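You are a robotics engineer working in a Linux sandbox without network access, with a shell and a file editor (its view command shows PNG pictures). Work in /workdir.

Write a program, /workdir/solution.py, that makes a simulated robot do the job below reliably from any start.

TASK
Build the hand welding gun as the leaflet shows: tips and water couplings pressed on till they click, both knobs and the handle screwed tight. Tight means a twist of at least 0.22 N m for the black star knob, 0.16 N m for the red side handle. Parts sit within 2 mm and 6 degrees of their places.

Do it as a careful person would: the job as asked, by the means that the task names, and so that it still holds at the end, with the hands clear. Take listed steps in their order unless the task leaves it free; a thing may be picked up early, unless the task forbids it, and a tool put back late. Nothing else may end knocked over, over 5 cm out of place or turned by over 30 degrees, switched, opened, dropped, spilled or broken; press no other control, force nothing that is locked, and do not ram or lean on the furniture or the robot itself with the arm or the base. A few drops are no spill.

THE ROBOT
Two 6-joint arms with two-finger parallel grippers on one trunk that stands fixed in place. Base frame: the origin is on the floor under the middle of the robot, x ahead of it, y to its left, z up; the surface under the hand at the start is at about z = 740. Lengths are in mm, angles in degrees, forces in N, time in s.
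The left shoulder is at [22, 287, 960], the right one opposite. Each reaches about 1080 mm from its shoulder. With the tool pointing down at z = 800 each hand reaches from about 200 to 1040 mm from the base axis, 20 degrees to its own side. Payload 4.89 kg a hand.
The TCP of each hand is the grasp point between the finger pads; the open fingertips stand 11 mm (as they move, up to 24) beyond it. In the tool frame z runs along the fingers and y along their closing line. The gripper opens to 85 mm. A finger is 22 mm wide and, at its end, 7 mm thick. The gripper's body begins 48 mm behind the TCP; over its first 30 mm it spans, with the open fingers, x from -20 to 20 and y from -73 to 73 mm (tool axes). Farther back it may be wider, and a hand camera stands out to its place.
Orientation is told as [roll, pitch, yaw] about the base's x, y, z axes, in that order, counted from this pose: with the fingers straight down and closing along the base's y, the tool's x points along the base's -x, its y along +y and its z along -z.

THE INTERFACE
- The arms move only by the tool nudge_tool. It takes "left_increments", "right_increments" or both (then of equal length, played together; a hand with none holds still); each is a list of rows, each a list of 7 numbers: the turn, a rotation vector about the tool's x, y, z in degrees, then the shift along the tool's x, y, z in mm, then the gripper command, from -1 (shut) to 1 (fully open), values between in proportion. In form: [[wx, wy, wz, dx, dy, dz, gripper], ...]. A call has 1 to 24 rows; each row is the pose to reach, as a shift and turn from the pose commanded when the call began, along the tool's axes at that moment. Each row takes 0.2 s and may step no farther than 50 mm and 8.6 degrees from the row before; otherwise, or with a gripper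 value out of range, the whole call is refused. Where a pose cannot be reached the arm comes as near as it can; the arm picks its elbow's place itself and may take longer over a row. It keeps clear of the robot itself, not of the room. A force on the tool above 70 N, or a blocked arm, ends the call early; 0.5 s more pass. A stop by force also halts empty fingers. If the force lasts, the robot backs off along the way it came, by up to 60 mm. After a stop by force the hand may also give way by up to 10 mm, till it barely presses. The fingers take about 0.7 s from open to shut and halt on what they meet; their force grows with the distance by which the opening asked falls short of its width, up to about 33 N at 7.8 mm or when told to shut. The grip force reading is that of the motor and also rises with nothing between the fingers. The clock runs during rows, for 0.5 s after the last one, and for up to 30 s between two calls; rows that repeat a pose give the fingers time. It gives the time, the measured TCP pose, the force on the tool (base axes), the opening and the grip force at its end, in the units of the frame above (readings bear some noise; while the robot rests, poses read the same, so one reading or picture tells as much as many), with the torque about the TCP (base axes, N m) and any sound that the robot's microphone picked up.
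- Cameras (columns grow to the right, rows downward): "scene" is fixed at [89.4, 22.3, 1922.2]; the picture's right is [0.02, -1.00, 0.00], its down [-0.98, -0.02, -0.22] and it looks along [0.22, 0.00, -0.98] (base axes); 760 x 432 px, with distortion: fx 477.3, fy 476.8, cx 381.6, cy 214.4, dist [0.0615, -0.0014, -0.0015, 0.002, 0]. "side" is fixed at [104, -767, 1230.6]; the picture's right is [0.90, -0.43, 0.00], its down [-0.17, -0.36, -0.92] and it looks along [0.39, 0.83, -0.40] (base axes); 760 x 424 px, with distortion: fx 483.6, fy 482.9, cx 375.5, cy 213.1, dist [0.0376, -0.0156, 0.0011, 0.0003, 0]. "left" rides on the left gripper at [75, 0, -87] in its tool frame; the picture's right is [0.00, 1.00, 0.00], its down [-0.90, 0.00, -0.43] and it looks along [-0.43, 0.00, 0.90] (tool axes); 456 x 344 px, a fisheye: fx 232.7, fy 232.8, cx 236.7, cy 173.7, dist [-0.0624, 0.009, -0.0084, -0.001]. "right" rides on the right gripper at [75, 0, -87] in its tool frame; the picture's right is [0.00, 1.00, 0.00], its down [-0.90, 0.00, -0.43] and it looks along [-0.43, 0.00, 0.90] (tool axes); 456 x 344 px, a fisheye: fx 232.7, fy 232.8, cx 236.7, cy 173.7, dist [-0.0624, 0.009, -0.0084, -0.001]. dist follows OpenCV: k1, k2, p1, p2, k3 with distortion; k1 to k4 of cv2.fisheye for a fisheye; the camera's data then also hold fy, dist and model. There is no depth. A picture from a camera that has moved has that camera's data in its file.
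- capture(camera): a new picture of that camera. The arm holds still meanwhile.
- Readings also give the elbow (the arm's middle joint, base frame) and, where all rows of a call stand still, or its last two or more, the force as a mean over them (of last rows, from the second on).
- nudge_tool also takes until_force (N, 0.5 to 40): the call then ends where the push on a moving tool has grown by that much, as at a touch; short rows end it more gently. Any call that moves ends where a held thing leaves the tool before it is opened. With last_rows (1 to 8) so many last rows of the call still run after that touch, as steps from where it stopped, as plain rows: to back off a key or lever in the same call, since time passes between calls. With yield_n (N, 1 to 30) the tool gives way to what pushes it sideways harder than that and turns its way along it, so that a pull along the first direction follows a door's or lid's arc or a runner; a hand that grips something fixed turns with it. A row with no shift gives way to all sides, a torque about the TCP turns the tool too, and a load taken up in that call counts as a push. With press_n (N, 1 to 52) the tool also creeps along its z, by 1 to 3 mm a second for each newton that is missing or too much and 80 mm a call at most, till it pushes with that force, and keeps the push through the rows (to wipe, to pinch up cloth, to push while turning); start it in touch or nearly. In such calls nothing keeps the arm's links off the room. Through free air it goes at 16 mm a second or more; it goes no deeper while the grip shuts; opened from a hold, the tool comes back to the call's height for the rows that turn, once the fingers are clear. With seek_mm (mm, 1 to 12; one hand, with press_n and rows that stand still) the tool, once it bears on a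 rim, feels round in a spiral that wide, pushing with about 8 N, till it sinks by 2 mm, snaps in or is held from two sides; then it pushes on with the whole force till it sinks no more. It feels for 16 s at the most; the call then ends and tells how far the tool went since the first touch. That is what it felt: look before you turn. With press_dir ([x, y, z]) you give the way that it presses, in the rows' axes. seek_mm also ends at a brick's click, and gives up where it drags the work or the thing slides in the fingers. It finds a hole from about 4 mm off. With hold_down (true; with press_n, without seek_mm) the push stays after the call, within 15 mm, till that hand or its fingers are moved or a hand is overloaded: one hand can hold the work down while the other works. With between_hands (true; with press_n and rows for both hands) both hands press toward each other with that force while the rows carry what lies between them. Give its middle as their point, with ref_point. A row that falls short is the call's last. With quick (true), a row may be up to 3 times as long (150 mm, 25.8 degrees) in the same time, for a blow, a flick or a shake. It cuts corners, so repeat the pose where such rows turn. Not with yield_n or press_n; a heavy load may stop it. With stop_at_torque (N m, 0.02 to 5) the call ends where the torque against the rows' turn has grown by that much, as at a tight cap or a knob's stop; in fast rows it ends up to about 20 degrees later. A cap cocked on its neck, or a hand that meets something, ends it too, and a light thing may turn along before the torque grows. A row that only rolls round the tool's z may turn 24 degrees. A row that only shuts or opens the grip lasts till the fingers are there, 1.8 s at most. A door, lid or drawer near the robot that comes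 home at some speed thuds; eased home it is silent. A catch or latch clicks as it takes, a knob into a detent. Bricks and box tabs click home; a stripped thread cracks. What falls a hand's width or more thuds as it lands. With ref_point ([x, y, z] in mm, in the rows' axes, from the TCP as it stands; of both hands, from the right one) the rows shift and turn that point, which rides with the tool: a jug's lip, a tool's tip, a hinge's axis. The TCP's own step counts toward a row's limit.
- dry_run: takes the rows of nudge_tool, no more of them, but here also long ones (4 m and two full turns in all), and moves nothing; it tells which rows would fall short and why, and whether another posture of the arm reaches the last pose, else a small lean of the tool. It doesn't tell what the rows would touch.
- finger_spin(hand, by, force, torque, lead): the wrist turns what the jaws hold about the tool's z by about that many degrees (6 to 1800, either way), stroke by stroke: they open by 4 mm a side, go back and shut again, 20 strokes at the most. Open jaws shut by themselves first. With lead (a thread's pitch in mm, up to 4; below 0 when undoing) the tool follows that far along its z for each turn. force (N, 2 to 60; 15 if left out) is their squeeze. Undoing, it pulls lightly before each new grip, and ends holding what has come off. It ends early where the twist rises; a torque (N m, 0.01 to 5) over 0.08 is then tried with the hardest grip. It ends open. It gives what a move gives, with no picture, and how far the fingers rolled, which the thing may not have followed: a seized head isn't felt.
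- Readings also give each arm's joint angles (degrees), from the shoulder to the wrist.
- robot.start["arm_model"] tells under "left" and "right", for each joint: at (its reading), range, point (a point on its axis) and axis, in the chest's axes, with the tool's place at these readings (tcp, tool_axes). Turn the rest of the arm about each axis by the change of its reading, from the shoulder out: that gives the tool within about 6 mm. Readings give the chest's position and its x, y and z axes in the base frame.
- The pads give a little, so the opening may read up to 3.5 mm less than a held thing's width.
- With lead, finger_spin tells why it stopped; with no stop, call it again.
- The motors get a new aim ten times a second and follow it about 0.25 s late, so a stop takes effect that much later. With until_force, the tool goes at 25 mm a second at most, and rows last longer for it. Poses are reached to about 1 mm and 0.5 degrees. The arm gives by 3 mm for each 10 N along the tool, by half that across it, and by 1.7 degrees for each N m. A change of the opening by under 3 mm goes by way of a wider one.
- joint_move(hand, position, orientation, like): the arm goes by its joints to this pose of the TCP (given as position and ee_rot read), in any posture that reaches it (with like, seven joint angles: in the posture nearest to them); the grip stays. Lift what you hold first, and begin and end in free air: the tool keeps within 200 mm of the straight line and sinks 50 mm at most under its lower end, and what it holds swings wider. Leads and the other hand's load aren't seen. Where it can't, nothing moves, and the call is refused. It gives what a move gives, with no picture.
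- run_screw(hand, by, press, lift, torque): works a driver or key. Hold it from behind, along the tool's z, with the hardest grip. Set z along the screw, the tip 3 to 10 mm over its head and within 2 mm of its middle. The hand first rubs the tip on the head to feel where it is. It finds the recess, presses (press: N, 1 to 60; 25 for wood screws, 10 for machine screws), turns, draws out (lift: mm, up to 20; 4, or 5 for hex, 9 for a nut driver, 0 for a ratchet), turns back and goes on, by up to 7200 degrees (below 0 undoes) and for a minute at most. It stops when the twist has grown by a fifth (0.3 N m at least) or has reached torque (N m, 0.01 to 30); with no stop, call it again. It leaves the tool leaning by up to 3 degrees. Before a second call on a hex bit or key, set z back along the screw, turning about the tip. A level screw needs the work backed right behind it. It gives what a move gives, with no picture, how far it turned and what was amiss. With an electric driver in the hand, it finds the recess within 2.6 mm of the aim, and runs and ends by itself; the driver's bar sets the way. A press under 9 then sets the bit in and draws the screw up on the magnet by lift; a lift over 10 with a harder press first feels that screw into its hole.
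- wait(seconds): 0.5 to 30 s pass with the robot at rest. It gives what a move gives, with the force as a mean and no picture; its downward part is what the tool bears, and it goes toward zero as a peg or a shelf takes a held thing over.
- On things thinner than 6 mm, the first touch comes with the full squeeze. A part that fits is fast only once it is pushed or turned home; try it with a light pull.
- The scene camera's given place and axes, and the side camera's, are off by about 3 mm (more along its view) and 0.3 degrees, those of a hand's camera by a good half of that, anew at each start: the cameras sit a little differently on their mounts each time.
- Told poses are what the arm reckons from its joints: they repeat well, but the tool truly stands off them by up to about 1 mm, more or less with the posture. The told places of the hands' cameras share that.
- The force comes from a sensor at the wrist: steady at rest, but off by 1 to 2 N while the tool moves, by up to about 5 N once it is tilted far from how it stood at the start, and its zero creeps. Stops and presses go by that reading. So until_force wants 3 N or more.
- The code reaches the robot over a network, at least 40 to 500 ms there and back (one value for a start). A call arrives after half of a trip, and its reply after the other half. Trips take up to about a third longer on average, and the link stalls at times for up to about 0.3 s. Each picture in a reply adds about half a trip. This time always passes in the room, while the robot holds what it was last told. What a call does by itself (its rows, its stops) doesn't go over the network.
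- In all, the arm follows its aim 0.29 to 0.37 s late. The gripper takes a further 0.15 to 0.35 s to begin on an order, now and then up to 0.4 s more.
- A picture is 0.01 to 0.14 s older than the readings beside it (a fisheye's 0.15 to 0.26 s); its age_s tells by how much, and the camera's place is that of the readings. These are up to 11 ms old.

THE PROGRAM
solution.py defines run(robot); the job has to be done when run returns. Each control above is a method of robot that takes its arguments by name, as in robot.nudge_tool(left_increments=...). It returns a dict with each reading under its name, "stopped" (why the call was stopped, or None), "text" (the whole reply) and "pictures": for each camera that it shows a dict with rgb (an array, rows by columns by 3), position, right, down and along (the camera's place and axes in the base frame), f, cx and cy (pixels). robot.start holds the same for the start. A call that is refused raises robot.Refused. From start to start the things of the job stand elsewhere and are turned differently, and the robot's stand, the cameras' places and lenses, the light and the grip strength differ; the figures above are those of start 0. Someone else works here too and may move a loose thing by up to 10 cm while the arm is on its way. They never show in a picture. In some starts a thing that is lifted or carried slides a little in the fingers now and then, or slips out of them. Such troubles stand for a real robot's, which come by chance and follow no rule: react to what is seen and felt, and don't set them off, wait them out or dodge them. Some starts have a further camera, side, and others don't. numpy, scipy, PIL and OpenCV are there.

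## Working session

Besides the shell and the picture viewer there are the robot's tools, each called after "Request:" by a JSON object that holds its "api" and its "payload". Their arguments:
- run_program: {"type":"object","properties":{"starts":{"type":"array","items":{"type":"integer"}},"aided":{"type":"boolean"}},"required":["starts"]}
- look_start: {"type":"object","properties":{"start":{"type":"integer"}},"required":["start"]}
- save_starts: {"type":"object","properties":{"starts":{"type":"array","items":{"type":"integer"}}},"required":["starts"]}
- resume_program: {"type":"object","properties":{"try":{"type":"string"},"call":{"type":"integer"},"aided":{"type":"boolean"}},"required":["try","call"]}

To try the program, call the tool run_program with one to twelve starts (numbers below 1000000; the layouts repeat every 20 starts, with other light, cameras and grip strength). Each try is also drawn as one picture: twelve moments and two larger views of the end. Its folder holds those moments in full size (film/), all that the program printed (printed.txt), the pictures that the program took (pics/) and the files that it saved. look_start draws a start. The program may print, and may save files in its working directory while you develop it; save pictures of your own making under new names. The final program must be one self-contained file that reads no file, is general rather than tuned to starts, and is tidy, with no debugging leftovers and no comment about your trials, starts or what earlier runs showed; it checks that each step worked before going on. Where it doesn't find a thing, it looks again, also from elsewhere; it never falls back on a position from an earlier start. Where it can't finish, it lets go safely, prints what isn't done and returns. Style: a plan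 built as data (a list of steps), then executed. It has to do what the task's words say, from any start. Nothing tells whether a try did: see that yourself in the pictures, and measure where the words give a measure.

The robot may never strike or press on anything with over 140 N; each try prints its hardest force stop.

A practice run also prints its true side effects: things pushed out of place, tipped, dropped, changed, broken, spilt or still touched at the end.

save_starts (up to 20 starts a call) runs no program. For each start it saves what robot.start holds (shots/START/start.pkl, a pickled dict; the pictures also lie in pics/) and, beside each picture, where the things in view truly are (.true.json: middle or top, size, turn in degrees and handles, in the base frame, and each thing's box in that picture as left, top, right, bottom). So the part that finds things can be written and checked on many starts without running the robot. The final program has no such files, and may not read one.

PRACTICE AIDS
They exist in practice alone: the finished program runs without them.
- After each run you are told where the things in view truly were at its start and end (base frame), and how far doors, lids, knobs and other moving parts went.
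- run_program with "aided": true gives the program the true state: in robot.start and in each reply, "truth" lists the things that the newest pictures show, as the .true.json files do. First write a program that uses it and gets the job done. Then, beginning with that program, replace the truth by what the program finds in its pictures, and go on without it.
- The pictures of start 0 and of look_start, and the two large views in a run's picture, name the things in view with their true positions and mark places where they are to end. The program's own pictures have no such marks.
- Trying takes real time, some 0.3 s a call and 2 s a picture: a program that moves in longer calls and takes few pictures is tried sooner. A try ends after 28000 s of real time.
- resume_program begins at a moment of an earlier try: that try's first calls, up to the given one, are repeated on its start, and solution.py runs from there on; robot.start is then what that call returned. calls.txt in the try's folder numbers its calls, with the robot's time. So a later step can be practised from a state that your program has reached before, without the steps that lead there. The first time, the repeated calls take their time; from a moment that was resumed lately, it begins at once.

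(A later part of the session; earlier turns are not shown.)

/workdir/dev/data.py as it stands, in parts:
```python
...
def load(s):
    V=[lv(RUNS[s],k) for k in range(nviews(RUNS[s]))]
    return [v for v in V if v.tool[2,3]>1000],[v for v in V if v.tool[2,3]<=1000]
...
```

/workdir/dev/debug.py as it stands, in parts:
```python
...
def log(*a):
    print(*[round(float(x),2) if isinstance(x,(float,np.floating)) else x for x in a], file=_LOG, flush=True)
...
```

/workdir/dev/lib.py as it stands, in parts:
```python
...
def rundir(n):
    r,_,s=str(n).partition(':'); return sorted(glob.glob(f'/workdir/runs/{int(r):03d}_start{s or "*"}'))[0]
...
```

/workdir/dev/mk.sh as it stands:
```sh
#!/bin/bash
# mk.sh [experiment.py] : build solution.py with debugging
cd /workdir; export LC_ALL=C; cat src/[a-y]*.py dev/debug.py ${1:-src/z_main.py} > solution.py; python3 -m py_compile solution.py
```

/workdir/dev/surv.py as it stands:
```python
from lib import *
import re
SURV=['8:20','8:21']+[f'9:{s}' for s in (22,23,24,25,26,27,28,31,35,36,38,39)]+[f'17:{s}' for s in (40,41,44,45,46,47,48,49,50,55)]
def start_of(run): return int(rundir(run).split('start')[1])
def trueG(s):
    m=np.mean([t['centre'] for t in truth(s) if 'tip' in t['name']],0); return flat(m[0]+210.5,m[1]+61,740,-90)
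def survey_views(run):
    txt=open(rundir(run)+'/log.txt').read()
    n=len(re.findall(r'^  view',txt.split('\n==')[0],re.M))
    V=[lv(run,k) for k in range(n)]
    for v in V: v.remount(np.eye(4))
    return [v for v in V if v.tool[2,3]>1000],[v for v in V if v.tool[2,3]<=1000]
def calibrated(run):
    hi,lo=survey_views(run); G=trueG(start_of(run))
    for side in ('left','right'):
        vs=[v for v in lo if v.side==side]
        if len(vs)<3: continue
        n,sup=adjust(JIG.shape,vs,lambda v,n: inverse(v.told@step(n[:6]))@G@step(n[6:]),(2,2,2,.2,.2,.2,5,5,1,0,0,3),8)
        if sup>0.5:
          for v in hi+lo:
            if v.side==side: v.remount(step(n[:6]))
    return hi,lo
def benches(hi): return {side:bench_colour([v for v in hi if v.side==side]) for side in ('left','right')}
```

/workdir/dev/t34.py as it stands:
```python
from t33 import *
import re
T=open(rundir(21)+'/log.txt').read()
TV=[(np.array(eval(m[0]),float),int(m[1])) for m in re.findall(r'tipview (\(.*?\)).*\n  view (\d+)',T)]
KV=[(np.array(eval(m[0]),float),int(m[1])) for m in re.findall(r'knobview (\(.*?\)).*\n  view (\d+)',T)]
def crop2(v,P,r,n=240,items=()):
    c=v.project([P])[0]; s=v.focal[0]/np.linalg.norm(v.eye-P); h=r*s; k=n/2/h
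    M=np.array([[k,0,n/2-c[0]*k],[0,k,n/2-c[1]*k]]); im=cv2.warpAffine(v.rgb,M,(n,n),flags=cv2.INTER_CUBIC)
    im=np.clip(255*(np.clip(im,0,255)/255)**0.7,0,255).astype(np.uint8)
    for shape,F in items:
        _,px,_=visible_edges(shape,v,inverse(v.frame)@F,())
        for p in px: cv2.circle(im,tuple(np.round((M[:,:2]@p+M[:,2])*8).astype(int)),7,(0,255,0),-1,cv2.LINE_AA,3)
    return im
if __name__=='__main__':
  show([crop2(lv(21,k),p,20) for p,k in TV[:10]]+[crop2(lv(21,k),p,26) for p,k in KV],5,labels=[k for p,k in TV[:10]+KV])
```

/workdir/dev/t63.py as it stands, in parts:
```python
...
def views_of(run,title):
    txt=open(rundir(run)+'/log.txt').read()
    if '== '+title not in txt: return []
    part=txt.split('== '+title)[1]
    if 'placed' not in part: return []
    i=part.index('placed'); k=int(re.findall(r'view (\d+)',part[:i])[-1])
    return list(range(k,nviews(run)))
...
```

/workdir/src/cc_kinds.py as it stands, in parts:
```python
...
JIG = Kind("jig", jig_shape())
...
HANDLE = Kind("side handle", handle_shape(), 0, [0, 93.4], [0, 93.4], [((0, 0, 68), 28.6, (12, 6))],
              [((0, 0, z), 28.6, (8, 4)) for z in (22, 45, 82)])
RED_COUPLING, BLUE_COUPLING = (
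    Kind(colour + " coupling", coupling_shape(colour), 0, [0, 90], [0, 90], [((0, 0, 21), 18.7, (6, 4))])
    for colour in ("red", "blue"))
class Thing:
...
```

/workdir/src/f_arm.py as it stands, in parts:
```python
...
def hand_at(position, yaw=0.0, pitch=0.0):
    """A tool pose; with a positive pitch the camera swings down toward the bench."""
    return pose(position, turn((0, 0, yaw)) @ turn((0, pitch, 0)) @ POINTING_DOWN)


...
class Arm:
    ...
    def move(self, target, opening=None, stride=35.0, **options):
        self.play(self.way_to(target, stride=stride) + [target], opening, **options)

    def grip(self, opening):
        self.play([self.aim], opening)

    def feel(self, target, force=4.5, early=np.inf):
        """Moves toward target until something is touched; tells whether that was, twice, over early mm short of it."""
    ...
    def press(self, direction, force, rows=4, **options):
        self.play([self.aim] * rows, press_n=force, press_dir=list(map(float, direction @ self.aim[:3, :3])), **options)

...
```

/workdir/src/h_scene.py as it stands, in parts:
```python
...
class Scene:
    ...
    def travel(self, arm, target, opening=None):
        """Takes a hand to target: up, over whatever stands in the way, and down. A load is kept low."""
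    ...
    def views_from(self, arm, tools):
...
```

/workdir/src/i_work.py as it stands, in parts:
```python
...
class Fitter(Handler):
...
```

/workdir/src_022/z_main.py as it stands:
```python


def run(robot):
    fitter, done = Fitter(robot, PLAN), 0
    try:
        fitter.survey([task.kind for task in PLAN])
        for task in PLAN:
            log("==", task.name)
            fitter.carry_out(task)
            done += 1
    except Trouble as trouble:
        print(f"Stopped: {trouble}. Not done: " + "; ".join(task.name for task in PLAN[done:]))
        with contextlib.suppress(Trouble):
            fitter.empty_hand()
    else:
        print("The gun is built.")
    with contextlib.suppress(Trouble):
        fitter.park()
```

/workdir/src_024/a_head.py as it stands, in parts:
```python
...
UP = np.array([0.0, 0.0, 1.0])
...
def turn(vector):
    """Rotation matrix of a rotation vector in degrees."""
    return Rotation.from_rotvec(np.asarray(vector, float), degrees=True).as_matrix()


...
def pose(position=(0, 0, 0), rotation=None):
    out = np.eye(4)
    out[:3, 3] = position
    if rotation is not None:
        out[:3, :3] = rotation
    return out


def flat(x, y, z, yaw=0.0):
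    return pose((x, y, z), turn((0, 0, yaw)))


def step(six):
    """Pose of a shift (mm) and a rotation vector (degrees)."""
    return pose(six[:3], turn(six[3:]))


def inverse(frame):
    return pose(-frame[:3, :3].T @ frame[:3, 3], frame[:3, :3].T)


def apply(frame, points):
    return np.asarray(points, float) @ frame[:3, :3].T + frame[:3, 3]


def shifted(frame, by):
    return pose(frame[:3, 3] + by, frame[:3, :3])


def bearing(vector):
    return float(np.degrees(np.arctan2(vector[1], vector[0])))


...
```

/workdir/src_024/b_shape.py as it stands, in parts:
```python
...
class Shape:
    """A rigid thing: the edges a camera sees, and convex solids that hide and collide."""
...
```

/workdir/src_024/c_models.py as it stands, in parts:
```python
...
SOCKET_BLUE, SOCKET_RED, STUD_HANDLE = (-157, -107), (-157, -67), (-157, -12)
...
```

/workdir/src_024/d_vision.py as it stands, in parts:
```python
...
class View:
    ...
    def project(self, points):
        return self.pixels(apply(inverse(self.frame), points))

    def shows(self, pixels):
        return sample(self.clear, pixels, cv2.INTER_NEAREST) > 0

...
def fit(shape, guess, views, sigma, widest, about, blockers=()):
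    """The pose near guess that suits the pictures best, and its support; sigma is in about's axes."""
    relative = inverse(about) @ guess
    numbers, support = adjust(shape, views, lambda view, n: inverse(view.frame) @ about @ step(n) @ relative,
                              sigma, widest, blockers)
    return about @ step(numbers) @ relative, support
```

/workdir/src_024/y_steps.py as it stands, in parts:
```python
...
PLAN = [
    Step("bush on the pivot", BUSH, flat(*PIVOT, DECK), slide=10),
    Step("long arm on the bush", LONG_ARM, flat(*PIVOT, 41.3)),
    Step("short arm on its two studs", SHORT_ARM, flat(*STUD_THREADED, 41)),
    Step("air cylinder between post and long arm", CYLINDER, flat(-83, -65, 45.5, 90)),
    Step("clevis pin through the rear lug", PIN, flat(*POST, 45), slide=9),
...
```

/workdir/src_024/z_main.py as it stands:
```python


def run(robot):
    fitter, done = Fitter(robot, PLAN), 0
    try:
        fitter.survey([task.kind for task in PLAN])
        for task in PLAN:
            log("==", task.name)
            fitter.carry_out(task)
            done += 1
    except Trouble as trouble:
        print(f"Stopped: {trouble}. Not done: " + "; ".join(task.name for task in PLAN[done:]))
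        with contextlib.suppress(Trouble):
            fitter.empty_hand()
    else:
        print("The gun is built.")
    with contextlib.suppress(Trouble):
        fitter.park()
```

```bash
cd /workdir/dev; cat t63.py; echo ------; cat lib.py; echo -----; cat e9.py; echo ----; cat ../src/cc_kinds.py; grep -n "COUPL\|coupling\|SOCKET" ../src/c_models.py ../src/a_head.py
```

```text
from t38 import *
def views_of(run,title):
    txt=open(rundir(run)+'/log.txt').read()
    if '== '+title not in txt: return []
    part=txt.split('== '+title)[1]
    if 'placed' not in part: return []
    i=part.index('placed'); k=int(re.findall(r'view (\d+)',part[:i])[-1])
    return list(range(k,nviews(run)))
def measure(run,kind,sock,title):
    ks=views_of(run,title)
    if not ks: return
    G=trueG(start_of(run)%20); P=apply(G,(*sock,100)); V=[lv(run,k) for k in ks]
    V=[v for v in V if np.linalg.norm(v.eye-P)<260 and v.shows(v.project([P]))[0]]
    # align every view on the sockets' rings and the block
    ring=Shape('any'); 
    for s in (SOCKET_RED,SOCKET_BLUE): ring.ring((*s,82.7),13.85,count=40)
    blockers=[(kind.shape,G@flat(*s,81.5)) for s in (SOCKET_RED,SOCKET_BLUE)]+[(HANDLE.shape,G@flat(*STUD_HANDLE,82))]
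    for v in V:
        J,s=fit(ring,G,[v],(1,1,0,0,0,0),3,pose(P),blockers)
        v.frame=G@inverse(J)@v.frame; v.eye=v.frame[:3,3]
    seat=G@flat(*sock,81.5)
    F,s2=fit(kind.shape,seat,V,(1,1,2,4,4,0),6,pose(seat[:3,3]+(0,0,11)))
    lean=re.findall(r'way '+kind.name+r' (\w+) \S+ \S+ \S+ \S+ (\S+)',open(rundir(run)+'/log.txt').read())[-1]
    print(run,kind.name[:4],lean,len(V),'socket',apply(F,(0,0,11))-apply(seat,(0,0,11)),'mid',(apply(F,(0,0,20.5))-apply(seat,(0,0,20.5))),'tilt',round(np.degrees(np.arccos(F[2,2])),1),round(s2,2))
if __name__=='__main__':
  for r in (24,25):
    for d in sorted(glob.glob(f'/workdir/runs/0{r}_*')):
        run=f"{r}:{d.split('start')[1]}"
        measure(run,RED_COUPLING,SOCKET_RED,'red coupling'); measure(run,BLUE_COUPLING,SOCKET_BLUE,'blue coupling')
------
import sys,glob,pickle,time
sys.path.insert(0,'/workdir/dev')
for _f in sorted(glob.glob('/workdir/src/[a-y]*.py')): exec(compile(open(_f).read(),_f,'exec'))
from sheet import sheet
from truth import truth
np.set_printoptions(precision=2,suppress=True,linewidth=200)
def rundir(n):
    r,_,s=str(n).partition(':'); return sorted(glob.glob(f'/workdir/runs/{int(r):03d}_start{s or "*"}'))[0]
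def lv(run,k):
    d=pickle.load(open(f'{rundir(run)}/views/{k:03d}.pkl','rb')); v=View.__new__(View); v.__dict__.update(d); v.rgb=v.rgb.astype(np.float32); v.number=k
    v.remount(inverse(v.told)@v.frame); return v
def nviews(run): return len(glob.glob(f'{rundir(run)}/views/*.pkl'))
def old(c,opening=85.):
    tool=pose(c['pose'][0],c['pose'][1]); return View(c,tool,opening,np.eye(4))
def draw(v,items=(),sc=2,crop=None,mask=False):
    im=cv2.resize(v.rgb.astype(np.uint8),None,fx=sc,fy=sc,interpolation=cv2.INTER_CUBIC); allp=[]
    if mask:
        cs,_=cv2.findContours(cv2.resize(v.clear,None,fx=sc,fy=sc,interpolation=cv2.INTER_NEAREST),cv2.RETR_LIST,cv2.CHAIN_APPROX_NONE); cv2.drawContours(im,cs,-1,(255,0,255),1)
    for shape,P,*col in items:
        _,px,_=visible_edges(shape,v,inverse(v.frame)@P,()); allp.append(px)
        for p in px: cv2.circle(im,tuple(np.round((p+.5)*sc*8-4).astype(int)),8,col[0] if col else (0,255,0),-1,cv2.LINE_AA,3)
    if crop is not None and len(allp[0]):
        lo=np.maximum(allp[0].min(0)-crop,0)*sc; hi=(allp[0].max(0)+crop)*sc; im=im[int(lo[1]):int(hi[1]),int(lo[0]):int(hi[0])]
    return im
def show(ims,cols,size=None,labels=None,out='/workdir/t.png'):
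    if size: ims=[cv2.resize(i,None,fx=min(size[0]/i.shape[1],size[1]/i.shape[0]),fy=min(size[0]/i.shape[1],size[1]/i.shape[0]),interpolation=cv2.INTER_AREA) for i in ims]
    sheet(ims,cols,out,labels)
-----
def run(robot):
    sc=Scene(robot); L,R=sc.arms
    sc.active=R; sc.park()
    sc.jig=Thing(JIG,flat(495.5,170,740,-90))
    def aim(arm,p,yaw,pitch,d):
        t=hand_at((0,0,0),yaw,pitch); along=t[:3,:3]@np.array([-0.43,0,0.9]); cam=np.array(p)-d*along
        t[:3,3]=cam-t[:3,:3]@np.array(CAMERA); return t
    sc.calibrate(L,sc.jig)
    for p in ((285,87,756),(285,131,756)):
        for yaw,pitch in ((0,-25),(90,-25),(-90,-25),(-90,0),(90,0),(0,15),(-150,10)):
            t=aim(L,p,yaw,pitch,150)
            if L.solve(t) and apply(t,hand_skin(85))[:,2].min()>772:
                with contextlib.suppress(Trouble):
                    if L.would_reach([t]): sc.travel(L,t,85); log('tipview',p,yaw,pitch); L.look()
    sc.calibrate(R,sc.jig)
    for p in ((307,-220,751),):
        for yaw,pitch in ((0,-25),(0,20),(0,35),(60,35),(120,35),(150,35),(-60,35),(-120,35),(180,35),(-90,40)):
            t=aim(R,p,yaw,pitch,165)
            t=shifted(t,max(0,770-apply(t,hand_skin(85))[:,2].min())*UP)
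            if R.solve(t):
                with contextlib.suppress(Trouble):
                    if R.would_reach([t]): sc.travel(R,t,85); log('knobview',p,yaw,pitch); R.look()
----


# ------------------------------------------------------------------ kinds of things

# A grip closes on a point along the part's y, turned if need be; depths tell how far the fingertips pass that point.
Grip = namedtuple("Grip", "point width depths turned", defaults=((0, 0, 0),))


class Kind:
    """A sort of thing: its shape, the ways it can rest on the bench and where it can be gripped."""

    def __init__(self, name, shape, period=360, tilts=(0,), landings=(0,), grips=(), ends=()):
        self.name, self.shape, self.grips = name, shape, [Grip(*grip) for grip in grips]
        self.period = period        # turn about its z after which it looks the same; 0 if round
        corners = shape.corners()
        length = corners[:, 2].max()
        self.compact = period < 360 and not ends
        if self.compact:
            ends = [((0, 0, length / 2), length, (5, 2), (90, 0, 0))]
        self.ends = [Grip(*grip) for grip in ends]      # for getting it out of a tight place; they lift only a compact part
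        self.middle = (corners.min(0) + corners.max(0)) / 2
        self.radius = np.linalg.norm((corners - self.middle)[:, :2], axis=1).max()
        self.skin = np.vstack([corners, shape.points])
        self.tilts = np.array(tilts)
        self.rests = [self.tilted(tilt) for tilt in tilts]
        self.landings = [self.tilted(tilt) for tilt in landings]        # how it may be let go, the best first

    def tilted(self, tilt):
        """Its pose on the bench when tipped over by an angle; a long part tips about its length."""
        about = (tilt, 0, 0) if self.period == 360 else (0, tilt, 0)
        frame = pose(rotation=turn(about)) @ flat(0, 0, 0, self.period % 360 / 2 if tilt % 180 else 0)
        return shifted(frame, (0, 0, -apply(frame, self.skin)[:, 2].min()))

    def rest_of(self, frame):
        """The number of the rest that a pose is nearest to."""
        sideways = frame[2, 1] if self.period == 360 else np.hypot(*frame[2, :2])
        return int(np.abs(self.tilts - bearing((frame[2, 2], sideways))).argmin())

    def period_at(self, frame):
        """The turn about the vertical that leaves it looking the same when it lies like this."""
        return self.period if abs(frame[2, 2]) > 0.95 else 360

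    def poses_at(self, spot, attitude, yaws=range(0, 360, 15)):
        """The poses in which it stands on a spot of the bench, tilted like attitude."""
        lowest = apply(attitude, self.skin)[:, 2].min()
        frame = shifted(attitude, -np.r_[apply(attitude, self.middle)[:2], lowest])
        frames = [frame] if abs(frame[2, 2]) > 0.99 or self.period == 360 else [frame, frame @ flat(0, 0, 0, 180)]
        return [flat(*spot[:2], TABLE, yaw) @ frame for yaw in yaws for frame in frames]

    def settled(self, frame):
        """The pose that it comes to rest in when it is let go."""
        rest = self.rests[self.rest_of(frame)]
        axis = 0 if abs(rest[2, 2]) > 0.95 else 2
        return self.poses_at(apply(frame, self.middle), rest, [bearing(frame[:3, axis]) - bearing(rest[:3, axis])])[0]

    def alike(self, frame):
        """The poses that cannot be told from this one."""
        period = self.period or (15 if abs(frame[2, 2]) > 0.95 else 180)
        return [frame @ flat(0, 0, 0, yaw) for yaw in range(0, 360, period)]


JIG = Kind("jig", jig_shape())
BACKDROP = Kind("backdrop", backdrop_shape())
LEAFLET = Kind("leaflet", leaflet_shape())
RACK = Kind("rack", rack_shape(), 180)
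TRAY = Kind("tray", tray_shape(), 180)
BUSH = Kind("flanged bush", bush_shape(), 0, [0, 111, 180], [0, 21, 36, 111, 135],
            [((0, 0, 14), 17.7, (6, 4)), ((0, 0, 3), 29.8, (7, 4))])
LONG_ARM = Kind("long arm", long_arm_shape(), grips=[((x, 0, 10), 17.7, (7, 4)) for x in (34, 42)],
                ends=[((x, 0, 10), 17.7, (6, 3)) for x in (-50, 90, -85)])
SHORT_ARM = Kind("short arm", short_arm_shape(), grips=[((x, 0, 10), 17.7, (7, 4)) for x in (25, 15, 35)],
                 ends=[((x, 0, 10), 17.7, (6, 3)) for x in (-25, 75, -58)])
CYLINDER = Kind("air cylinder", cylinder_shape(), 360, [0, 90, -90], [0, 25, -25, 90, -90],
                [((x, 0, 17), 30.5, (9, 5)) for x in (-6, -13, 1)]
                + [((-6, 0, 17), 30.5, (7, 4), (roll, 0, 0)) for roll in (70, -70, 90, -90)],
                [((x, 0, 17), 21, (6, 3)) for x in (-65, 65)])
PIN = Kind("clevis pin", pin_shape(), 0, [0, 90, 180], [90, 105, 120],
           [((0, 0, 30), 17.8, (5, 3.5)), ((0, 0, 12), 7.7, (6, 3.5))])
SHUNT = Kind("shunt", shunt_shape(), grips=[((4, 0, 9), 76.8, (6, 4)), ((4, 28.5, 9), 19.6, (6, 4)),
                                            ((4, -28.5, 9), 19.6, (6, 4))])
COLLAR = Kind("steel collar", tube_shape(9.9, 11.8, "steel"), 0, [0, 90], [0, 15, 30, 90],
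              [((0, 0, z), 19.6, (4.5, 3)) for z in (7.5, 9)])
SPACER = Kind("nylon spacer", tube_shape(10.9, 26, "cream"), 0, [0, 90], [0, 15, 90], [((0, 0, 16), 21.8, (7, 4))])
PLATE = Kind("side plate", plate_shape(), grips=[((9, 0, 22), 12, (12, 6))])
KNOB = Kind("star knob", knob_shape(), 60, [0, 50, 90, 180], [0, 15, 50, 90, 105],
            [((0, 0, 14), 32.2, (7, 4)), ((0, 0, 14), 35.6, (7, 4), (0, 0, 30))])
TIP = Kind("tip", tip_shape(), 0, [90, 0, 180], [90, 75], [((0, 0, 12), 15.8, (5, 3))])
HANDLE = Kind("side handle", handle_shape(), 0, [0, 93.4], [0, 93.4], [((0, 0, 68), 28.6, (12, 6))],
              [((0, 0, z), 28.6, (8, 4)) for z in (22, 45, 82)])
RED_COUPLING, BLUE_COUPLING = (
    Kind(colour + " coupling", coupling_shape(colour), 0, [0, 90], [0, 90], [((0, 0, 21), 18.7, (6, 4))])
    for colour in ("red", "blue"))


class Thing:
    def __init__(self, kind, frame):
        self.kind, self.frame = kind, frame
        self.merit = 0.0            # how well the pictures bore it out when it was found

    @property
    def middle(self):
        return apply(self.frame, self.kind.middle)

    def is_mounted(self):
        return bool(self.kind.grips) and self.middle[2] > TABLE + 45

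    def covers(self, point):
        """Whether the thing stands on the bench under a point."""
        return self.kind.shape.distance(apply(inverse(self.frame), [(*point[:2], TABLE + 1)]))[0] < 0
../src/c_models.py:10:SOCKET_BLUE, SOCKET_RED, STUD_HANDLE = (-157, -107), (-157, -67), (-157, -12)
../src/c_models.py:40:    for socket, colour in ((SOCKET_BLUE, "blue"), (SOCKET_RED, "red")):
../src/c_models.py:203:def coupling_shape(colour):
```

```bash
cd /workdir; grep -n "== red coupling" runs/025_start120/log.txt; awk '/== red coupling/,0' runs/025_start120/log.txt | cut -c1-230 | head -90; sed -n 600,640p runs/025_start120/calls.txt | cut -c1-150
```

```text
800:== red coupling
== red coupling
way red coupling left 0.1 0.0 0.1 0.01 0.0 34.7
  #584 t=1528.5 l p=[548.8 230.5 829. ] r=[-0.2, 0.0, 0.2] F=[-0.6 -0.3  0.6] T=[ 0.03 -0.08  0.06] w=84.8 g=0.0
  view 153
close look red coupling (array([ 0.11, -0.37,  0.  ]), array([0., 0., 1.]), 0.0, np.float32(0.25917014))
  #588 t=1533.2 l p=[549.  230.6 779.2] r=[-0.2, 0.0, 0.2] F=[-0.3 -0.2  0.7] T=[ 0.01 -0.03  0.06] w=35.1 g=0.1
  #589 t=1534.5 l p=[549.2 229.8 778.8] r=[0.1, 0.0, -0.1] F=[-0.6 -0.5  0.6] T=[ 0.03 -0.09  0.04] w=35.1 g=0.1
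  view 154
between [-0.06  0.26  0.  ] 0.5
  #591 t=1536.4 l p=[549.2 229.9 778.9] r=[0.1, 0.0, -0.1] F=[-0.3 -0.7  0.6] T=[ 0.08 -0.03  0.04] w=18.7 g=22.8
held red coupling [-1.0, 0.0, 0.0, 0.1952, 0.0, 1.0, 0.0, 0.0, 0.0, 0.0, -1.0, 38.9001]
  #592 t=1538.3 l p=[549.  229.8 804.4] r=[0.1, 0.0, -0.1] F=[ 0.2 -0.4 -0.2] T=[0.04 0.05 0.03] w=18.7 g=22.3
  view 155
gauge [ 0.34  0.91  0.   -0.    0.   -0.  ] 0.61 [-0.21  0.92  0.79 -0.   -0.   -0.  ] 0.64
DROPPING red coupling 51.01 200.79
  #595 t=1542.1 l p=[549.2 230.2 940.7] r=[-50.9, 0.2, 0.0] F=[ 1.7 -0.3 -1.4] T=[-0.1   0.18 -0.18] w=18.7 g=22.5
  #596 t=1543.5 l p=[549.2 230.2 940.7] r=[-50.9, 0.2, 0.0] F=[ 1.  -0.3 -1. ] T=[-0.1   0.12 -0.1 ] w=30.7 g=0.1 heard: thud
TROUBLE dropped on purpose
  #597 t=1545.7 l p=[549.2 230.2 940.7] r=[-50.9, 0.2, 0.0] F=[ 1.  -0.1 -1.2] T=[-0.13  0.12 -0.11] w=24.7 g=0.0
  #598 t=1547.1 l p=[549.2 230.2 940.7] r=[-50.9, 0.2, 0.0] F=[ 1.   0.  -0.9] T=[-0.1   0.13 -0.11] w=24.7 g=0.1
  #599 t=1554.6 l p=[549.1 229.8 914.3] r=[-7.7, -0.1, -123.7] F=[-0.5 -0.4  0.4] T=[ 0.04 -0.07  0.03] w=85.3 g=0.1
  #600 t=1556.7 l p=[549.2 230.  910. ] r=[-0.1, 0.1, -144.8] F=[-0.3  0.6  0.5] T=[-0.1  -0.03  0.04] w=85.3 g=0.0
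  view 156
  #602 t=1561.8 l p=[549.  230.1 910. ] r=[0.0, 0.2, -35.2] F=[-0.1  0.1  0.1] T=[-0.04  0.    0.04] w=85.3 g=0.0
  view 157
  #604 t=1566.7 l p=[549.  230.2 910.1] r=[0.2, -0.1, 75.1] F=[-0.6  0.1  0.5] T=[-0.03 -0.07  0.03] w=85.3 g=0.1
  view 158
refound red coupling [569.01 334.48 749.35] [0.19 0.98 0.  ] 0.27
detour 16.11 False
way red coupling left 16.11 2.5 9.22 4.4 60.0 34.7
  #608 t=1574.1 l p=[580.3 391.8 789.8] r=[-0.2, 60.2, 79.1] F=[1.7 0.1 0.3] T=[ 0.02  0.13 -0.2 ] w=85.3 g=0.1
  view 159
close look red coupling (array([-0.09,  0.13,  0.  ]), array([0.17, 0.99, 0.  ]), 80.3717945270712, np.float32(0.29664844))
  #612 t=1579.1 l p=[571.6 349.3 800.6] r=[-0.1, 60.0, 80.1] F=[1.  0.4 0.1] T=[-0.02  0.08 -0.09] w=34.8 g=0.0
  #613 t=1582.0 l p=[571.7 349.3 764.3] r=[-0.1, 59.9, 80.2] F=[ 0.7 -0.1 -0.1] T=[ 0.    0.06 -0.07] w=34.8 g=0.0
  view 160
between [-0.18  0.21  0.  ] 0.6
  #615 t=1583.8 l p=[571.7 349.3 764.4] r=[-0.1, 59.9, 80.2] F=[0.9 0.1 0.1] T=[-0.03  0.07 -0.07] w=18.7 g=23.2
held red coupling [-0.866, 0.0, -0.5, 4.7618, 0.0, 1.0, 0.0, 0.0, 0.5, 0.0, -0.866, 38.2235]
  #616 t=1585.7 l p=[571.7 349.3 789.5] r=[-0.1, 59.9, 80.2] F=[ 0.5 -0.3 -1.4] T=[-0.11  0.07 -0.07] w=18.7 g=22.3
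  view 161
gauge [ 0.14 -0.89  0.   -0.    0.    0.15] 0.53 [ 0.3  -1.18  0.45  0.   -0.   -0.84] 0.56
  #618 t=1592.0 l p=[422.9 322.7 935.8] r=[0.7, -25.7, 32.2] F=[ 1.3  0.7 -0.9] T=[-0.06  0.24  0.07] w=18.7 g=22.6
  #619 t=1593.7 l p=[415.1 321.3 875.2] r=[0.1, -30.1, 30.3] F=[ 1.   1.3 -0.9] T=[-0.14  0.21  0.02] w=18.7 g=22.6
  view 162
gauge [-0.14  0.94  0.    0.   -0.    0.05] 0.68 [ 0.11  0.95 -0.12 -0.   -0.    0.1 ] 0.68
jig [-0.03  0.29  0.  ] 0.63
  #621 t=1595.5 l p=[415.1 320.3 873.9] r=[0.1, -30.0, 29.8] F=[ 1.6  0.4 -0.9] T=[-0.02  0.28  0.09] w=18.7 g=22.9
  #622 t=1597.2 l p=[415.7 320.2 862.5] r=[0.1, -29.9, 29.8] F=[ 2.9  0.1 -5.6] T=[-0.07  0.2   0.06] w=18.7 g=23.1 stopped in row 5 (left hand): the force on the tool changed by as much as was asked; the commanded pose now lies o
landed [-0.01 -0.42  5.47]
  #623 t=1598.5 l p=[415.7 320.5 858.3] r=[0.0, -30.6, 29.9] F=[-0.7  0.6  9. ] T=[0.03 0.08 0.07] w=18.7 g=23.0 heard: snap
pressed 12 [-0.01 -0.12  1.27] True
  #624 t=1600.8 l p=[415.7 320.5 858.1] r=[0.0, -30.6, 29.9] F=[ 1.4  0.5 -0.8] T=[-0.02  0.24  0.08] w=30.7 g=0.1
  #625 t=1602.7 l p=[416.3 320.9 908.6] r=[0.2, -30.2, 29.7] F=[ 1.3  0.4 -1.3] T=[-0.01  0.18  0.07] w=30.7 g=0.0
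  view 163
placed [3.59 2.11 0.  ] -0.0 0.58
  #627 t=1609.6 l p=[428.6 328.1 932.6] r=[-0.2, -1.4, -103.9] F=[-0.7 -0.2  0. ] T=[ 0.   -0.08  0.05] w=85.3 g=0.0
  #628 t=1611.0 l p=[428.3 327.5 933.4] r=[0.0, -0.2, -110.0] F=[-0.3  0.   0. ] T=[-0.02 -0.02  0.04] w=85.3 g=0.0
  view 164
  #630 t=1616.1 l p=[428.2 327.7 910. ] r=[0.2, -0.1, -0.1] F=[-0.1 -0.2  1.1] T=[0.   0.02 0.04] w=85.3 g=0.0
  view 165
  #632 t=1621.2 l p=[428.5 327.7 933.3] r=[0.1, 0.2, 109.9] F=[-0.3 -0.2  0.1] T=[ 0.01 -0.02  0.03] w=85.3 g=0.0
  view 166
placed [1.3  0.86 0.  ] -0.0 0.42
== blue coupling
way blue coupling left 0.21 0.0 0.11 0.1 0.0 34.7
  #636 t=1628.9 l p=[602.3 -77.4 829.4] r=[0.1, 0.1, 45.0] F=[-0.1  0.5  0.7] T=[-0.09  0.01  0.04] w=85.3 g=0.0
  view 167
close look blue coupling (array([1.75, 2.55, 0.  ]), array([0., 0., 1.]), 0.0, np.float32(0.26749134))
  #640 t=1633.9 l p=[604.2 -74.4 788.2] r=[0.0, 0.1, 45.0] F=[-0.7  0.   0.6] T=[-0.02 -0.08  0.05] w=34.3 g=0.1
  #641 t=1635.4 l p=[604.3 -74.6 779.1] r=[0.1, 0.1, 45.0] F=[-0.1  0.   0.5] T=[0.   0.01 0.02] w=34.3 g=0.1
  view 168
between [0.13 0.27 0.  ] 0.54
  #643 t=1637.2 l p=[604.4 -74.6 779.2] r=[0.0, 0.1, 45.0] F=[ 0.2 -0.1  0.6] T=[-0.02  0.04  0.01] w=18.7 g=22.7
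held blue coupling [-1.0, 0.0, 0.0, 0.1917, 0.0, 1.0, 0.0, 0.0, 0.0, 0.0, -1.0, 39.2004]
  #644 t=1639.0 l p=[604.2 -74.5 804.1] r=[0.0, 0.1, 45.0] F=[-0.8  0.1 -0.3] T=[-0.04 -0.08  0.03] w=18.7 g=23.2
  view 169
gauge [ 0.24  0.16  0.    0.   -0.   -0.  ] 0.6 [-0.08  0.17  0.48  0.    0.   -0.  ] 0.61
  #646 t=1643.9 l p=[388.4 327.3 879.2] r=[0.0, 0.1, 45.0] F=[-0.2  0.   0.3] T=[-0.02 -0.01  0.03] w=18.7 g=22.5
  view 170
gauge [-0.28 -0.24  0.   -0.    0.    0.  ] 0.69 [-0.45 -0.24  0.3  -0.   -0.    0.  ] 0.7
jig [ 0.01 -0.03  0.  ] 0.75
  #648 t=1645.6 l p=[388.4 328.2 878.1] r=[0.0, 0.1, 45.0] F=[-0.3  0.   0.1] T=[-0.03 -0.02  0.03] w=18.7 g=22.3
  #649 t=1647.3 l p=[388.6 328.1 866.1] r=[0.0, 0.1, 45.0] F=[ 0.8 -0.4 -4.2] T=[ 0.01 -0.03  0.04] w=18.7 g=22.5 stopped in row 5 (left hand): the force on the tool changed by as much as was asked; the commanded pose now lies on 
landed [-0.07  0.11  5.21]
  #650 t=1648.6 l p=[388.7 328.1 861.6] r=[0.1, 0.1, 45.0] F=[-2.5  0.2  9.4] T=[-0.05  0.09  0.04] w=18.7 g=22.7 heard: snap
pressed 12 [0.03 0.11 0.71] True
  #651 t=1650.7 l p=[388.7 328.1 861.6] r=[0.0, 0.1, 45.0] F=[-0.1  0.   0.8] T=[-0.02  0.02  0.04] w=34.8 g=0.0
  #652 t=1652.6 l p=[388.2 328.1 912.8] r=[-0.1, 0.0, 45.0] F=[-0.4 -0.3 -0.2] T=[ 0.01 -0.05  0.02] w=34.8 g=0.2
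  view 171
600 1556.9 s capture
601 1561.8 s nudge_tool
602 1562.0 s capture
603 1566.7 s nudge_tool
604 1566.9 s capture
605 1569.5 s dry_run
606 1569.7 s dry_run
607 1574.1 s nudge_tool
608 1574.3 s capture
609 1575.9 s dry_run
610 1576.1 s dry_run
611 1579.1 s nudge_tool
612 1582.0 s nudge_tool
613 1582.2 s capture
614 1583.8 s nudge_tool
615 1585.7 s nudge_tool
616 1585.8 s capture
617 1592.0 s nudge_tool
618 1593.7 s nudge_tool
619 1593.9 s capture
620 1595.5 s nudge_tool
621 1597.2 s nudge_tool
622 1598.5 s nudge_tool
623 1600.8 s nudge_tool
624 1602.7 s nudge_tool
625 1602.9 s capture
626 1609.6 s nudge_tool
627 1611.0 s nudge_tool
628 1611.2 s capture
629 1616.1 s nudge_tool
630 1616.3 s capture
631 1621.2 s nudge_tool
632 1621.4 s capture
633 1623.3 s dry_run
634 1623.5 s dry_run
635 1628.9 s nudge_tool
636 1629.0 s capture
637 1630.6 s dry_run
638 1630.8 s dry_run
639 1633.9 s nudge_tool
640 1635.4 s nudge_tool
```

```bash
cd /workdir/dev; grep -l "resume" *.py; ls ../runs | tail -30; cat e8.py | head -40; cat t38.py | head -30; sed -n 203,215p ../src/c_models.py; grep -n "calibrated" ../runs/025_start120/log.txt
```

```text
022_start88
022_start89
022_start90
022_start95
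022_start96
023_start80
024_start100
024_start101
024_start102
024_start103
024_start104
024_start105
024_start106
024_start107
024_start108
024_start109
024_start110
024_start111
025_start112
025_start113
025_start114
025_start115
025_start116
025_start117
025_start118
025_start119
025_start120
025_start121
025_start122
025_start123
import re
def run(robot):
    sc=Scene(robot); L,R=sc.arms
    def ask(arm,t):
        path=[arm.aim]
        for target in (shifted(t,70*UP),t): path+=arm.way_to(target,path[-1],stride=400,twist=90)
        try: txt=robot.dry_run(**arm._rows(path[1:]))['text']
        except robot.Refused as e: return 'REF',str(e)
        if 'would fall short' not in txt: return '.',''
        return ('A' if 'other arm' in txt else 'J' if 'at its end' in txt else 'S'),txt
    seen=set()
    def note(c,txt):
        k=re.sub(r'[-0-9.]+','#',txt)
        if txt and k not in seen: seen.add(k); print('   TEXT',txt[:400].replace('\n',' '))
    sc.active=R; sc.park()
    for park,yaw in (((200,720),0),((60,760),30),((-80,720),60),((330,900),0)):
        sc.travel(L,hand_at((*park,SURVEY_HEIGHT),yaw)); sc.active=None
        print('park',park,L.position,L.text.split('left_joint angles')[1][:60].replace('\n',' '))
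        for x in (270,300,330):
            row=''
            for y in (300,380,460,540):
                for yw in (-90,90):
                    t=hand_at((x,y,770),yw); c,txt=ask(R,t); note(c,txt); row+=c+('' if R.solve(t) else '?')
                row+=' '
            print(x,row)
    sc.travel(L,hand_at((400,420,SURVEY_HEIGHT)))
    for x in (270,300,330):
      for y in (340,380,440,500):
        row=''
        for yw in (-90,90):
            for p in (-45,-30,-15,0,15,30,45):
                t=hand_at((x,y,770),yw,p); c,txt=ask(L,t); note(c,txt); row+=c+('+' if L.solve(t) else '-')+' '
            row+='| '
        print(x,y,row)
from surv import *
from t34 import crop2
def bench_of(run):
    hi,lo=survey_views(run); return benches(hi)
def cands(run,ks,kind,near,known=()):
    V=[lv(run,k) for k in ks]; near=np.array(near[:2],float)
    ev=Evidence(V,bench_of(run),near-130,near+130,[t for t in known if t.kind is not TRAY])
    C=sorted(sightings(ev,kind,1,list(known),()),key=lambda t:-t.merit)
    return V,ev,C
def tilt(F): return round(np.degrees(np.arccos(np.clip(F[2,2],-1,1))))
if __name__=='__main__':
  ims=[];L=[]
  for run,ks,near in [('20:67',[107],(388,-65)),('20:67',[108],(388,-65)),('20:67',[109,110,111],(388,-65)),('20:67',[136],(388,-65)),('20:67',[140],(388,-65)),('20:67',[141],(388,-65)),('20:67',[146],(388,-65)),('20:67',[151],None),('20:67',[156],None),('20:67',[162],None),
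      ('20:76',[103],(576,139)),('20:76',[104],(576,139)),('20:76',[109],(576,139)),('20:76',[124,125,126],(576,139)),('20:76',[99],None)]:
    if near is None: v=lv(run,ks[0]); near=apply(v.tool,(0,0,70))
    V,ev,C=cands(run,ks,KNOB,near)
    print(run,ks,' | '.join(f'{tilt(t.frame)} {t.middle[:2].round()} {bearing(t.frame[:3,2]):.0f} s{ev.score(KNOB,t.frame):.2f} m{t.merit:.2f}' for t in C[:3]))
    if C: ims.append(crop2(V[0],C[0].middle,30,items=[(KNOB.shape,C[0].frame)])); L.append(f'{ks[0]} t{tilt(C[0].frame)}')
  show(ims,5,labels=L)
def coupling_shape(colour):
    s = Shape(colour)
    s.post(0, 0, 9.35, 11, 28, "se", samples=6)
    s.colour = "brass"
    s.post(0, 0, 4.85, 0, 11)
    s.post(0, 0, 4, 28, 41)
    s.ring((0, 0, 41), 3.5, count=16)
    return s


def handle_shape():
    s = Shape("red")
    s.post(0, 0, 18.8, 0, 6, "se", samples=0)
60:calibrated right jig [ 1.39  0.83  0.97 -0.07  0.17 -0.2  -0.32  1.43  0.18  0.    0.    0.19] 0.79
77:calibrated left jig [ 0.84  2.84 -1.52  0.02  0.05 -0.1  -1.73  1.1   0.    0.    0.   -0.02] 0.8
```

```bash
cd /workdir/dev; cat > e10.py <<'EOF'
def run(robot):
    print([k for k in robot.start])
    if 'arm_model' not in robot.start:
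        robot.start['arm_model'] = START['arm_model']
    sc=Fitter(robot,PLAN); L,R=sc.arms
    sc.active=L
    L.mount=step([0.84,2.84,-1.52,0.02,0.05,-0.1])
    G=JIGPOSE
    sc.jig=Thing(JIG,G); L.jig=G
    sc.mounted=[(t.kind,t.seat) for t in PLAN[:-1]]
    seat=G@flat(*SOCKET_RED,83)
    def views(tag):
        p=apply(seat,(0,0,25)); V=[]
        for yaw in (-100,-30,40,110):
            t=hand_at((*p[:2],p[2]+62),yaw,10)
            t=shifted(t,turn((0,0,yaw))@(25,0,0))
            V+=sc.views_from(L,[t])
        F,s=fit(RED_COUPLING.shape,seat,V,(1,1,2,4,4,0),6,pose(seat[:3,3]+(0,0,11)))
        print(tag,len(V),'socket',apply(F,(0,0,11))-apply(seat,(0,0,11)),'tilt',round(np.degrees(np.arccos(F[2,2])),1),round(bearing(F[:3,2])),round(s,2))
    views('before')
    for yaw in (45,):
        t=hand_at(apply(seat,(0,0,21+18)),yaw)
        sc.travel(L,shifted(t,30*UP),34)
        L.feel(t); L.grip(0); print('gripped',L.opening,L.force,L.position-t[:3,3])
        L.press(-UP,12,rows=2); print('pressed',L.opening,L.force,L.position-t[:3,3],L.text[-200:])
        L.grip(34); L.move(shifted(L.aim,55*UP),stride=14)
        views('after')
    t=hand_at(apply(seat,(0,0,21+18)),45)
    sc.travel(L,shifted(t,30*UP),34)
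    L.feel(t); L.grip(0); print('gripped',L.opening,L.force,L.position-t[:3,3])
    L.move(shifted(L.aim,4*UP),stride=1,until_force=5); print('pulled',L.opening,L.force,L.position-t[:3,3],L.stopped)
    L.move(t)
    L.grip(34); L.move(shifted(L.aim,55*UP),stride=14)
    views('after pull')
EOF
python3 - <<'EOF'
import sys; sys.path.insert(0,'/workdir/dev')
import os; os.chdir('/workdir/dev')
from t38 import *
G=shifted(trueG(0),(0.3,1.1,0)); print(G)
st=pickle.load(open(glob.glob('/workdir/shots/*/start.pkl')[0],'rb'))
open('e10.py','a').write(f"JIGPOSE=np.array({G.tolist()})\nSTART=dict(arm_model={st['arm_model']!r})\n")
EOF
tail -c 600 e10.py; ./mk.sh dev/e10.py; head -c 600 ../runs/023_start80/printed.txt
```

```text
[[  0.    1.    0.  495.8]
 [ -1.    0.   -0.  171.1]
 [ -0.    0.    1.  740. ]
 [  0.    0.    0.    1. ]]
.0, 0.0], [2.0, 164.0], [-66.0, 273.0], [-170.0, 170.0], [-175.0, 175.0]], 'point': [[60.0, -420.0, 0.0], [52.9, -282.2, 0.0], [52.9, -282.2, 0.0], [140.6, -408.9, 417.2], [531.6, -388.9, 398.7], [525.1, -262.0, 398.7], [625.0, -256.9, 298.8]], 'axis': [[0.0, 0.0, 1.0], [-0.0511, 0.9987, 0.0], [0.0, 0.0, 0.0], [-0.0511, 0.9987, 0.0], [0.0511, -0.9987, 0.0], [-0.9987, -0.0511, -0.0006], [0.0006, -0.0002, -1.0]], 'slides': [False, False, False, False, False, False, False], 'tcp': [625.1, -256.9, 156.7], 'tool_axes': [[-1.0, -0.0002, -0.0006], [-0.0002, 1.0, -0.0002], [0.0006, -0.0002, -1.0]]}})
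```

Request:
{"api": "resume_program", "payload": {"try": "025_start120", "call": 624}}

```text
start 120: the program ran to its end; ended at 1688 s after 38 calls; force stops 0; side effects: none; picture: runs/026_start120/film.png
truly, at the start (base frame, mm): flanged bush middle [261.0, 3.0, 750.0], turned -161.0 degrees; short copper arm middle [435.0, 513.0, 748.0], turned -99.0 degrees; long copper arm middle [288.0, 561.0, 760.0], turned -75.0 degrees; air cylinder middle [461.0, 681.0, 759.0], turned -79.0 degrees; clevis pin middle [482.0, 31.0, 758.0], turned -167.0 degrees; clevis pin middle [599.0, 198.0, 758.0], turned -19.0 degrees; copper shunt middle [621.0, 543.0, 747.0], turned -136.0 degrees; steel collar middle [326.0, -276.0, 746.0], turned 78.0 degrees; steel collar middle [453.0, -7.0, 746.0], turned -77.0 degrees; nylon spacer middle [275.0, 330.0, 753.0], turned 104.0 degrees; nylon spacer middle [382.0, -113.0, 753.0], turned -148.0 degrees; nylon spacer middle [324.0, -66.0, 753.0], turned 175.0 degrees; yellow side plate middle [451.0, -250.0, 758.0], turned 17.0 degrees; copper gun tip middle [285.0, 131.0, 756.0], turned -90.0 degrees; copper gun tip middle [285.0, 87.0, 756.0], turned -90.0 degrees; black star knob middle [307.0, -220.0, 751.0], turned -140.0 degrees
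truly, at the end (base frame, mm): flanged bush middle [495.0, 170.0, 786.0], turned -142.0 degrees; short copper arm middle [394.0, 130.0, 790.0], turned -90.0 degrees; long copper arm middle [490.0, 151.0, 802.0], turned -90.0 degrees; air cylinder middle [430.0, 252.0, 805.0], turned -90.0 degrees; clevis pin middle [365.0, 253.0, 804.0], turned 133.0 degrees; clevis pin middle [495.0, 252.0, 804.0], turned -169.0 degrees; copper shunt middle [467.0, 110.0, 805.0], turned -90.0 degrees; steel collar middle [495.0, 128.0, 818.0], turned 119.0 degrees; nylon spacer middle [385.0, 155.0, 811.0], turned 74.0 degrees; nylon spacer middle [385.0, 205.0, 811.0], turned -119.0 degrees; nylon spacer middle [495.0, 170.0, 811.0], turned -154.0 degrees; yellow side plate middle [440.0, 167.0, 842.0], turned -90.0 degrees; copper gun tip middle [414.0, 51.0, 790.0], turned -89.0 degrees; copper gun tip middle [465.0, 50.0, 790.0], turned -90.0 degrees; black star knob middle [385.0, 155.0, 839.0], turned 114.0 degrees; black star knob middle [495.0, 170.0, 839.0], turned -85.0 degrees
['stopped', 'text', 'time_s', 'left_position', 'left_ee_rot', 'left_ft_force', 'left_wrist_torque', 'left_gripper_width', 'left_gripper_force', 'left_joint angles', 'left_elbow', 'right_position', 'right_ee_rot', 'right_ft_force', 'right_wrist_torque', 'right_gripper_width', 'right_gripper_force', 'right_joint angles', 'right_elbow', "left joints allow a turn about the tool's z of", 'chest position', 'chest axes', 'pictures', 'arm_model']
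before 4 socket [-0.61 -0.2   1.34] tilt 4.8 20 0.55
gripped 18.7 [ 0.1 -0.4  0.2] [-0.1 -0.3  0.3]
pressed 18.7 [-4.4  0.6 14.4] [-0.1 -0.5 -1.1] 120.1, -270.1, 1353.0]
left joints allow a turn about the tool's z of: [210.0, -130.0]
chest position: [-0.3, -0.3, 960.0]
chest axes: [[1.0, 0.0, 0.0003], [0.0, 1.0, 0.0002], [-0.0003, -0.0002, 1.0]]
after 4 socket [-0.59 -0.45  0.84] tilt 3.8 39 0.56
gripped 18.7 [-1.2  0.7  0.5] [-0.2 -0.1  0.5]
pulled 18.7 [-1.1  0.3  0.8] [-0.2 -0.1  0.5] stopped in row 5 (left hand): the force on the tool changed by as much as was asked; the commanded pose now lies on the row's line, as far along as the tool got
after pull 4 socket [-1.13 -0.29  0.99] tilt 3.9 24 0.56
```

```bash
cd /workdir/dev; cat > t65.py <<'EOF'
from t63 import *
def measure(run,kind,sock,title):
    txt=open(rundir(run)+'/log.txt').read()
    ways=re.findall(r'way '+kind.name+r' (\w+) \S+ \S+ \S+ \S+ (\S+)',txt)
    if not ways or float(ways[-1][1])<10: return
    ks=views_of(run,title)
    if not ks: return
    G=trueG(start_of(run)%20); P=apply(G,(*sock,100)); V=[lv(run,k) for k in ks]
    tool=V[0].tool
    V=[v for v in V if np.linalg.norm(v.eye-P)<260 and v.shows(v.project([P]))[0]]
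    ring=Shape('any'); 
    for s in (SOCKET_RED,SOCKET_BLUE): ring.ring((*s,82.7),13.85,count=40)
    blockers=[(kind.shape,G@flat(*s,81.5)) for s in (SOCKET_RED,SOCKET_BLUE)]+[(HANDLE.shape,G@flat(*STUD_HANDLE,82))]
    for v in V:
        J,s=fit(ring,G,[v],(1,1,0,0,0,0),3,pose(P),blockers)
        v.frame=G@inverse(J)@v.frame; v.eye=v.frame[:3,3]
    seat=G@flat(*sock,81.5)
    F,s2=fit(kind.shape,seat,V,(1,1,2,4,4,0),6,pose(seat[:3,3]+(0,0,11)))
    y=tool[:3,1]; x=np.cross(y,UP)
    part=txt.split('== '+title)[1].split('\n== ')[0]
    print(run,kind.name[:4],ways[-1],len(V),'tilt x,y',np.degrees([F[:3,2]@x,F[:3,2]@y]),'toolz.x',round(tool[:3,2]@x,2),round(s2,2), re.findall(r'held .*',part)[-1][-75:], re.findall(r'landed .*',part), re.findall(r'pressed .*',part))
for d in sorted(glob.glob(f'/workdir/runs/0[12]*')):
    if not os.path.exists(d+'/log.txt') or not os.path.exists(d+'/views'): continue
    r=int(os.path.basename(d)[:3])
    if r<17 or r==26: continue
    run=f"{r}:{d.split('start')[1]}"
    try:
        measure(run,RED_COUPLING,SOCKET_RED,'red coupling'); measure(run,BLUE_COUPLING,SOCKET_BLUE,'blue coupling')
    except Exception as e: print(run,'ERR',e)
EOF
sed -i '1i import os' t65.py; python3 t65.py
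sed -i 's/for yaw in (45,):/for yaw in (-60,):/' e10.py; ./mk.sh dev/e10.py
```

```text
20:74 red  ('left', '15.0') 2 tilt x,y [-1.71 -0.05] toolz.x -0.25 0.55 held from two sides; the commanded pose is now the measured one ['landed [-0.21  0.33  8.14]'] []
22:80 red  ('right', '15.0') 3 tilt x,y [0.84 0.39] toolz.x -0.25 0.58 , 0.0, 0.2588, -8.5493, 0.0, 1.0, 0.0, 0.0, -0.2588, 0.0, -0.9659, 38.1904] ['landed [0.06 0.38 4.44]'] ['pressed 12 [ 0.26  0.18 -0.16] True']
22:87 blue ('left', '30.0') 1 tilt x,y [-3.14  0.36] toolz.x 0.87 0.7 [-0.5, 0.0, -0.866, 14.7945, 0.0, 1.0, 0.0, 0.0, 0.866, 0.0, -0.5, 31.0602] ['landed [ 0.85 -0.35  6.56]'] ['pressed 12 [0.55 0.15 4.26] False', 'pressed 17 [ 0.75 -0.05  1.86] False', 'pressed 23 [ 0.65 -0.05  0.26] True']
22:90 red  ('left', '15.0') 2 tilt x,y [1.01 0.5 ] toolz.x -0.26 0.54  0.0, 0.2588, -11.2661, 0.0, 1.0, 0.0, 0.0, -0.2588, 0.0, -0.9659, 38.5978] ['landed [ 0.96 -0.14  4.43]'] ['pressed 12 [0.86 0.16 0.13] True']
22:90 blue ('right', '60.0') 1 tilt x,y [-0.14 -0.22] toolz.x 0.5 0.67 g [-0.866, 0.0, -0.5, 2.492, 0.0, 1.0, 0.0, 0.0, 0.5, 0.0, -0.866, 37.4991] ['landed [-0.06 -0.23  6.89]'] ['pressed 12 [-0.56 -0.23  5.09] False', 'pressed 17 [-0.36 -0.13  0.79] True']
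24:106 blue ('right', '60.0') 1 tilt x,y [-1.2  -0.12] toolz.x 0.5 0.71  [-0.866, 0.0, -0.5, 4.2981, 0.0, 1.0, 0.0, 0.0, 0.5, 0.0, -0.866, 38.2696] ['landed [-0.7   0.07  6.82]'] ['pressed 12 [-0.8   0.07  2.02] True']
24:107 blue ('right', '60.0') 1 tilt x,y [-0.24 -0.16] toolz.x 0.5 0.71  [-0.866, 0.0, -0.5, 4.1481, 0.0, 1.0, 0.0, 0.0, 0.5, 0.0, -0.866, 38.3616] ['landed [0.37 0.22 6.05]'] ['pressed 12 [0.27 0.52 1.35] True']
25:115 red  ('left', '45.0') 3 tilt x,y [-4.96 -0.47] toolz.x 0.72 0.4 held from two sides; the commanded pose is now the measured one ['landed [-0.3   0.47 11.16]'] ['pressed 12 [-2.1  -3.53  3.76] False', 'pressed 17 [-2.2  -3.53  3.26] False', 'pressed 23 [-1.7  -3.03 -0.84] True']
25:115 blue ('left', '30.0') 1 tilt x,y [0.39 0.02] toolz.x 0.88 0.64 held from two sides; the commanded pose is now the measured one ['landed [ 0.94 -0.39 11.08]'] ['pressed 12 [ 3.54 -0.79  0.18] False', 'pressed 17 [ 3.34 -0.49 -1.22] True']
25:120 red  ('left', '60.0') 4 tilt x,y [3.98 0.64] toolz.x 0.5 0.55  [-0.866, 0.0, -0.5, 4.7618, 0.0, 1.0, 0.0, 0.0, 0.5, 0.0, -0.866, 38.2235] ['landed [-0.01 -0.42  5.47]'] ['pressed 12 [-0.01 -0.12  1.27] True']
25:121 blue ('left', '45.0') 1 tilt x,y [-1.48 -0.87] toolz.x 0.71 0.7 1, 0.0, -0.7071, 8.5758, 0.0, 1.0, 0.0, 0.0, 0.7071, 0.0, -0.7071, 35.2337] ['landed [0.45 0.65 4.46]'] ['pressed 12 [0.25 0.25 1.26] True']
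```

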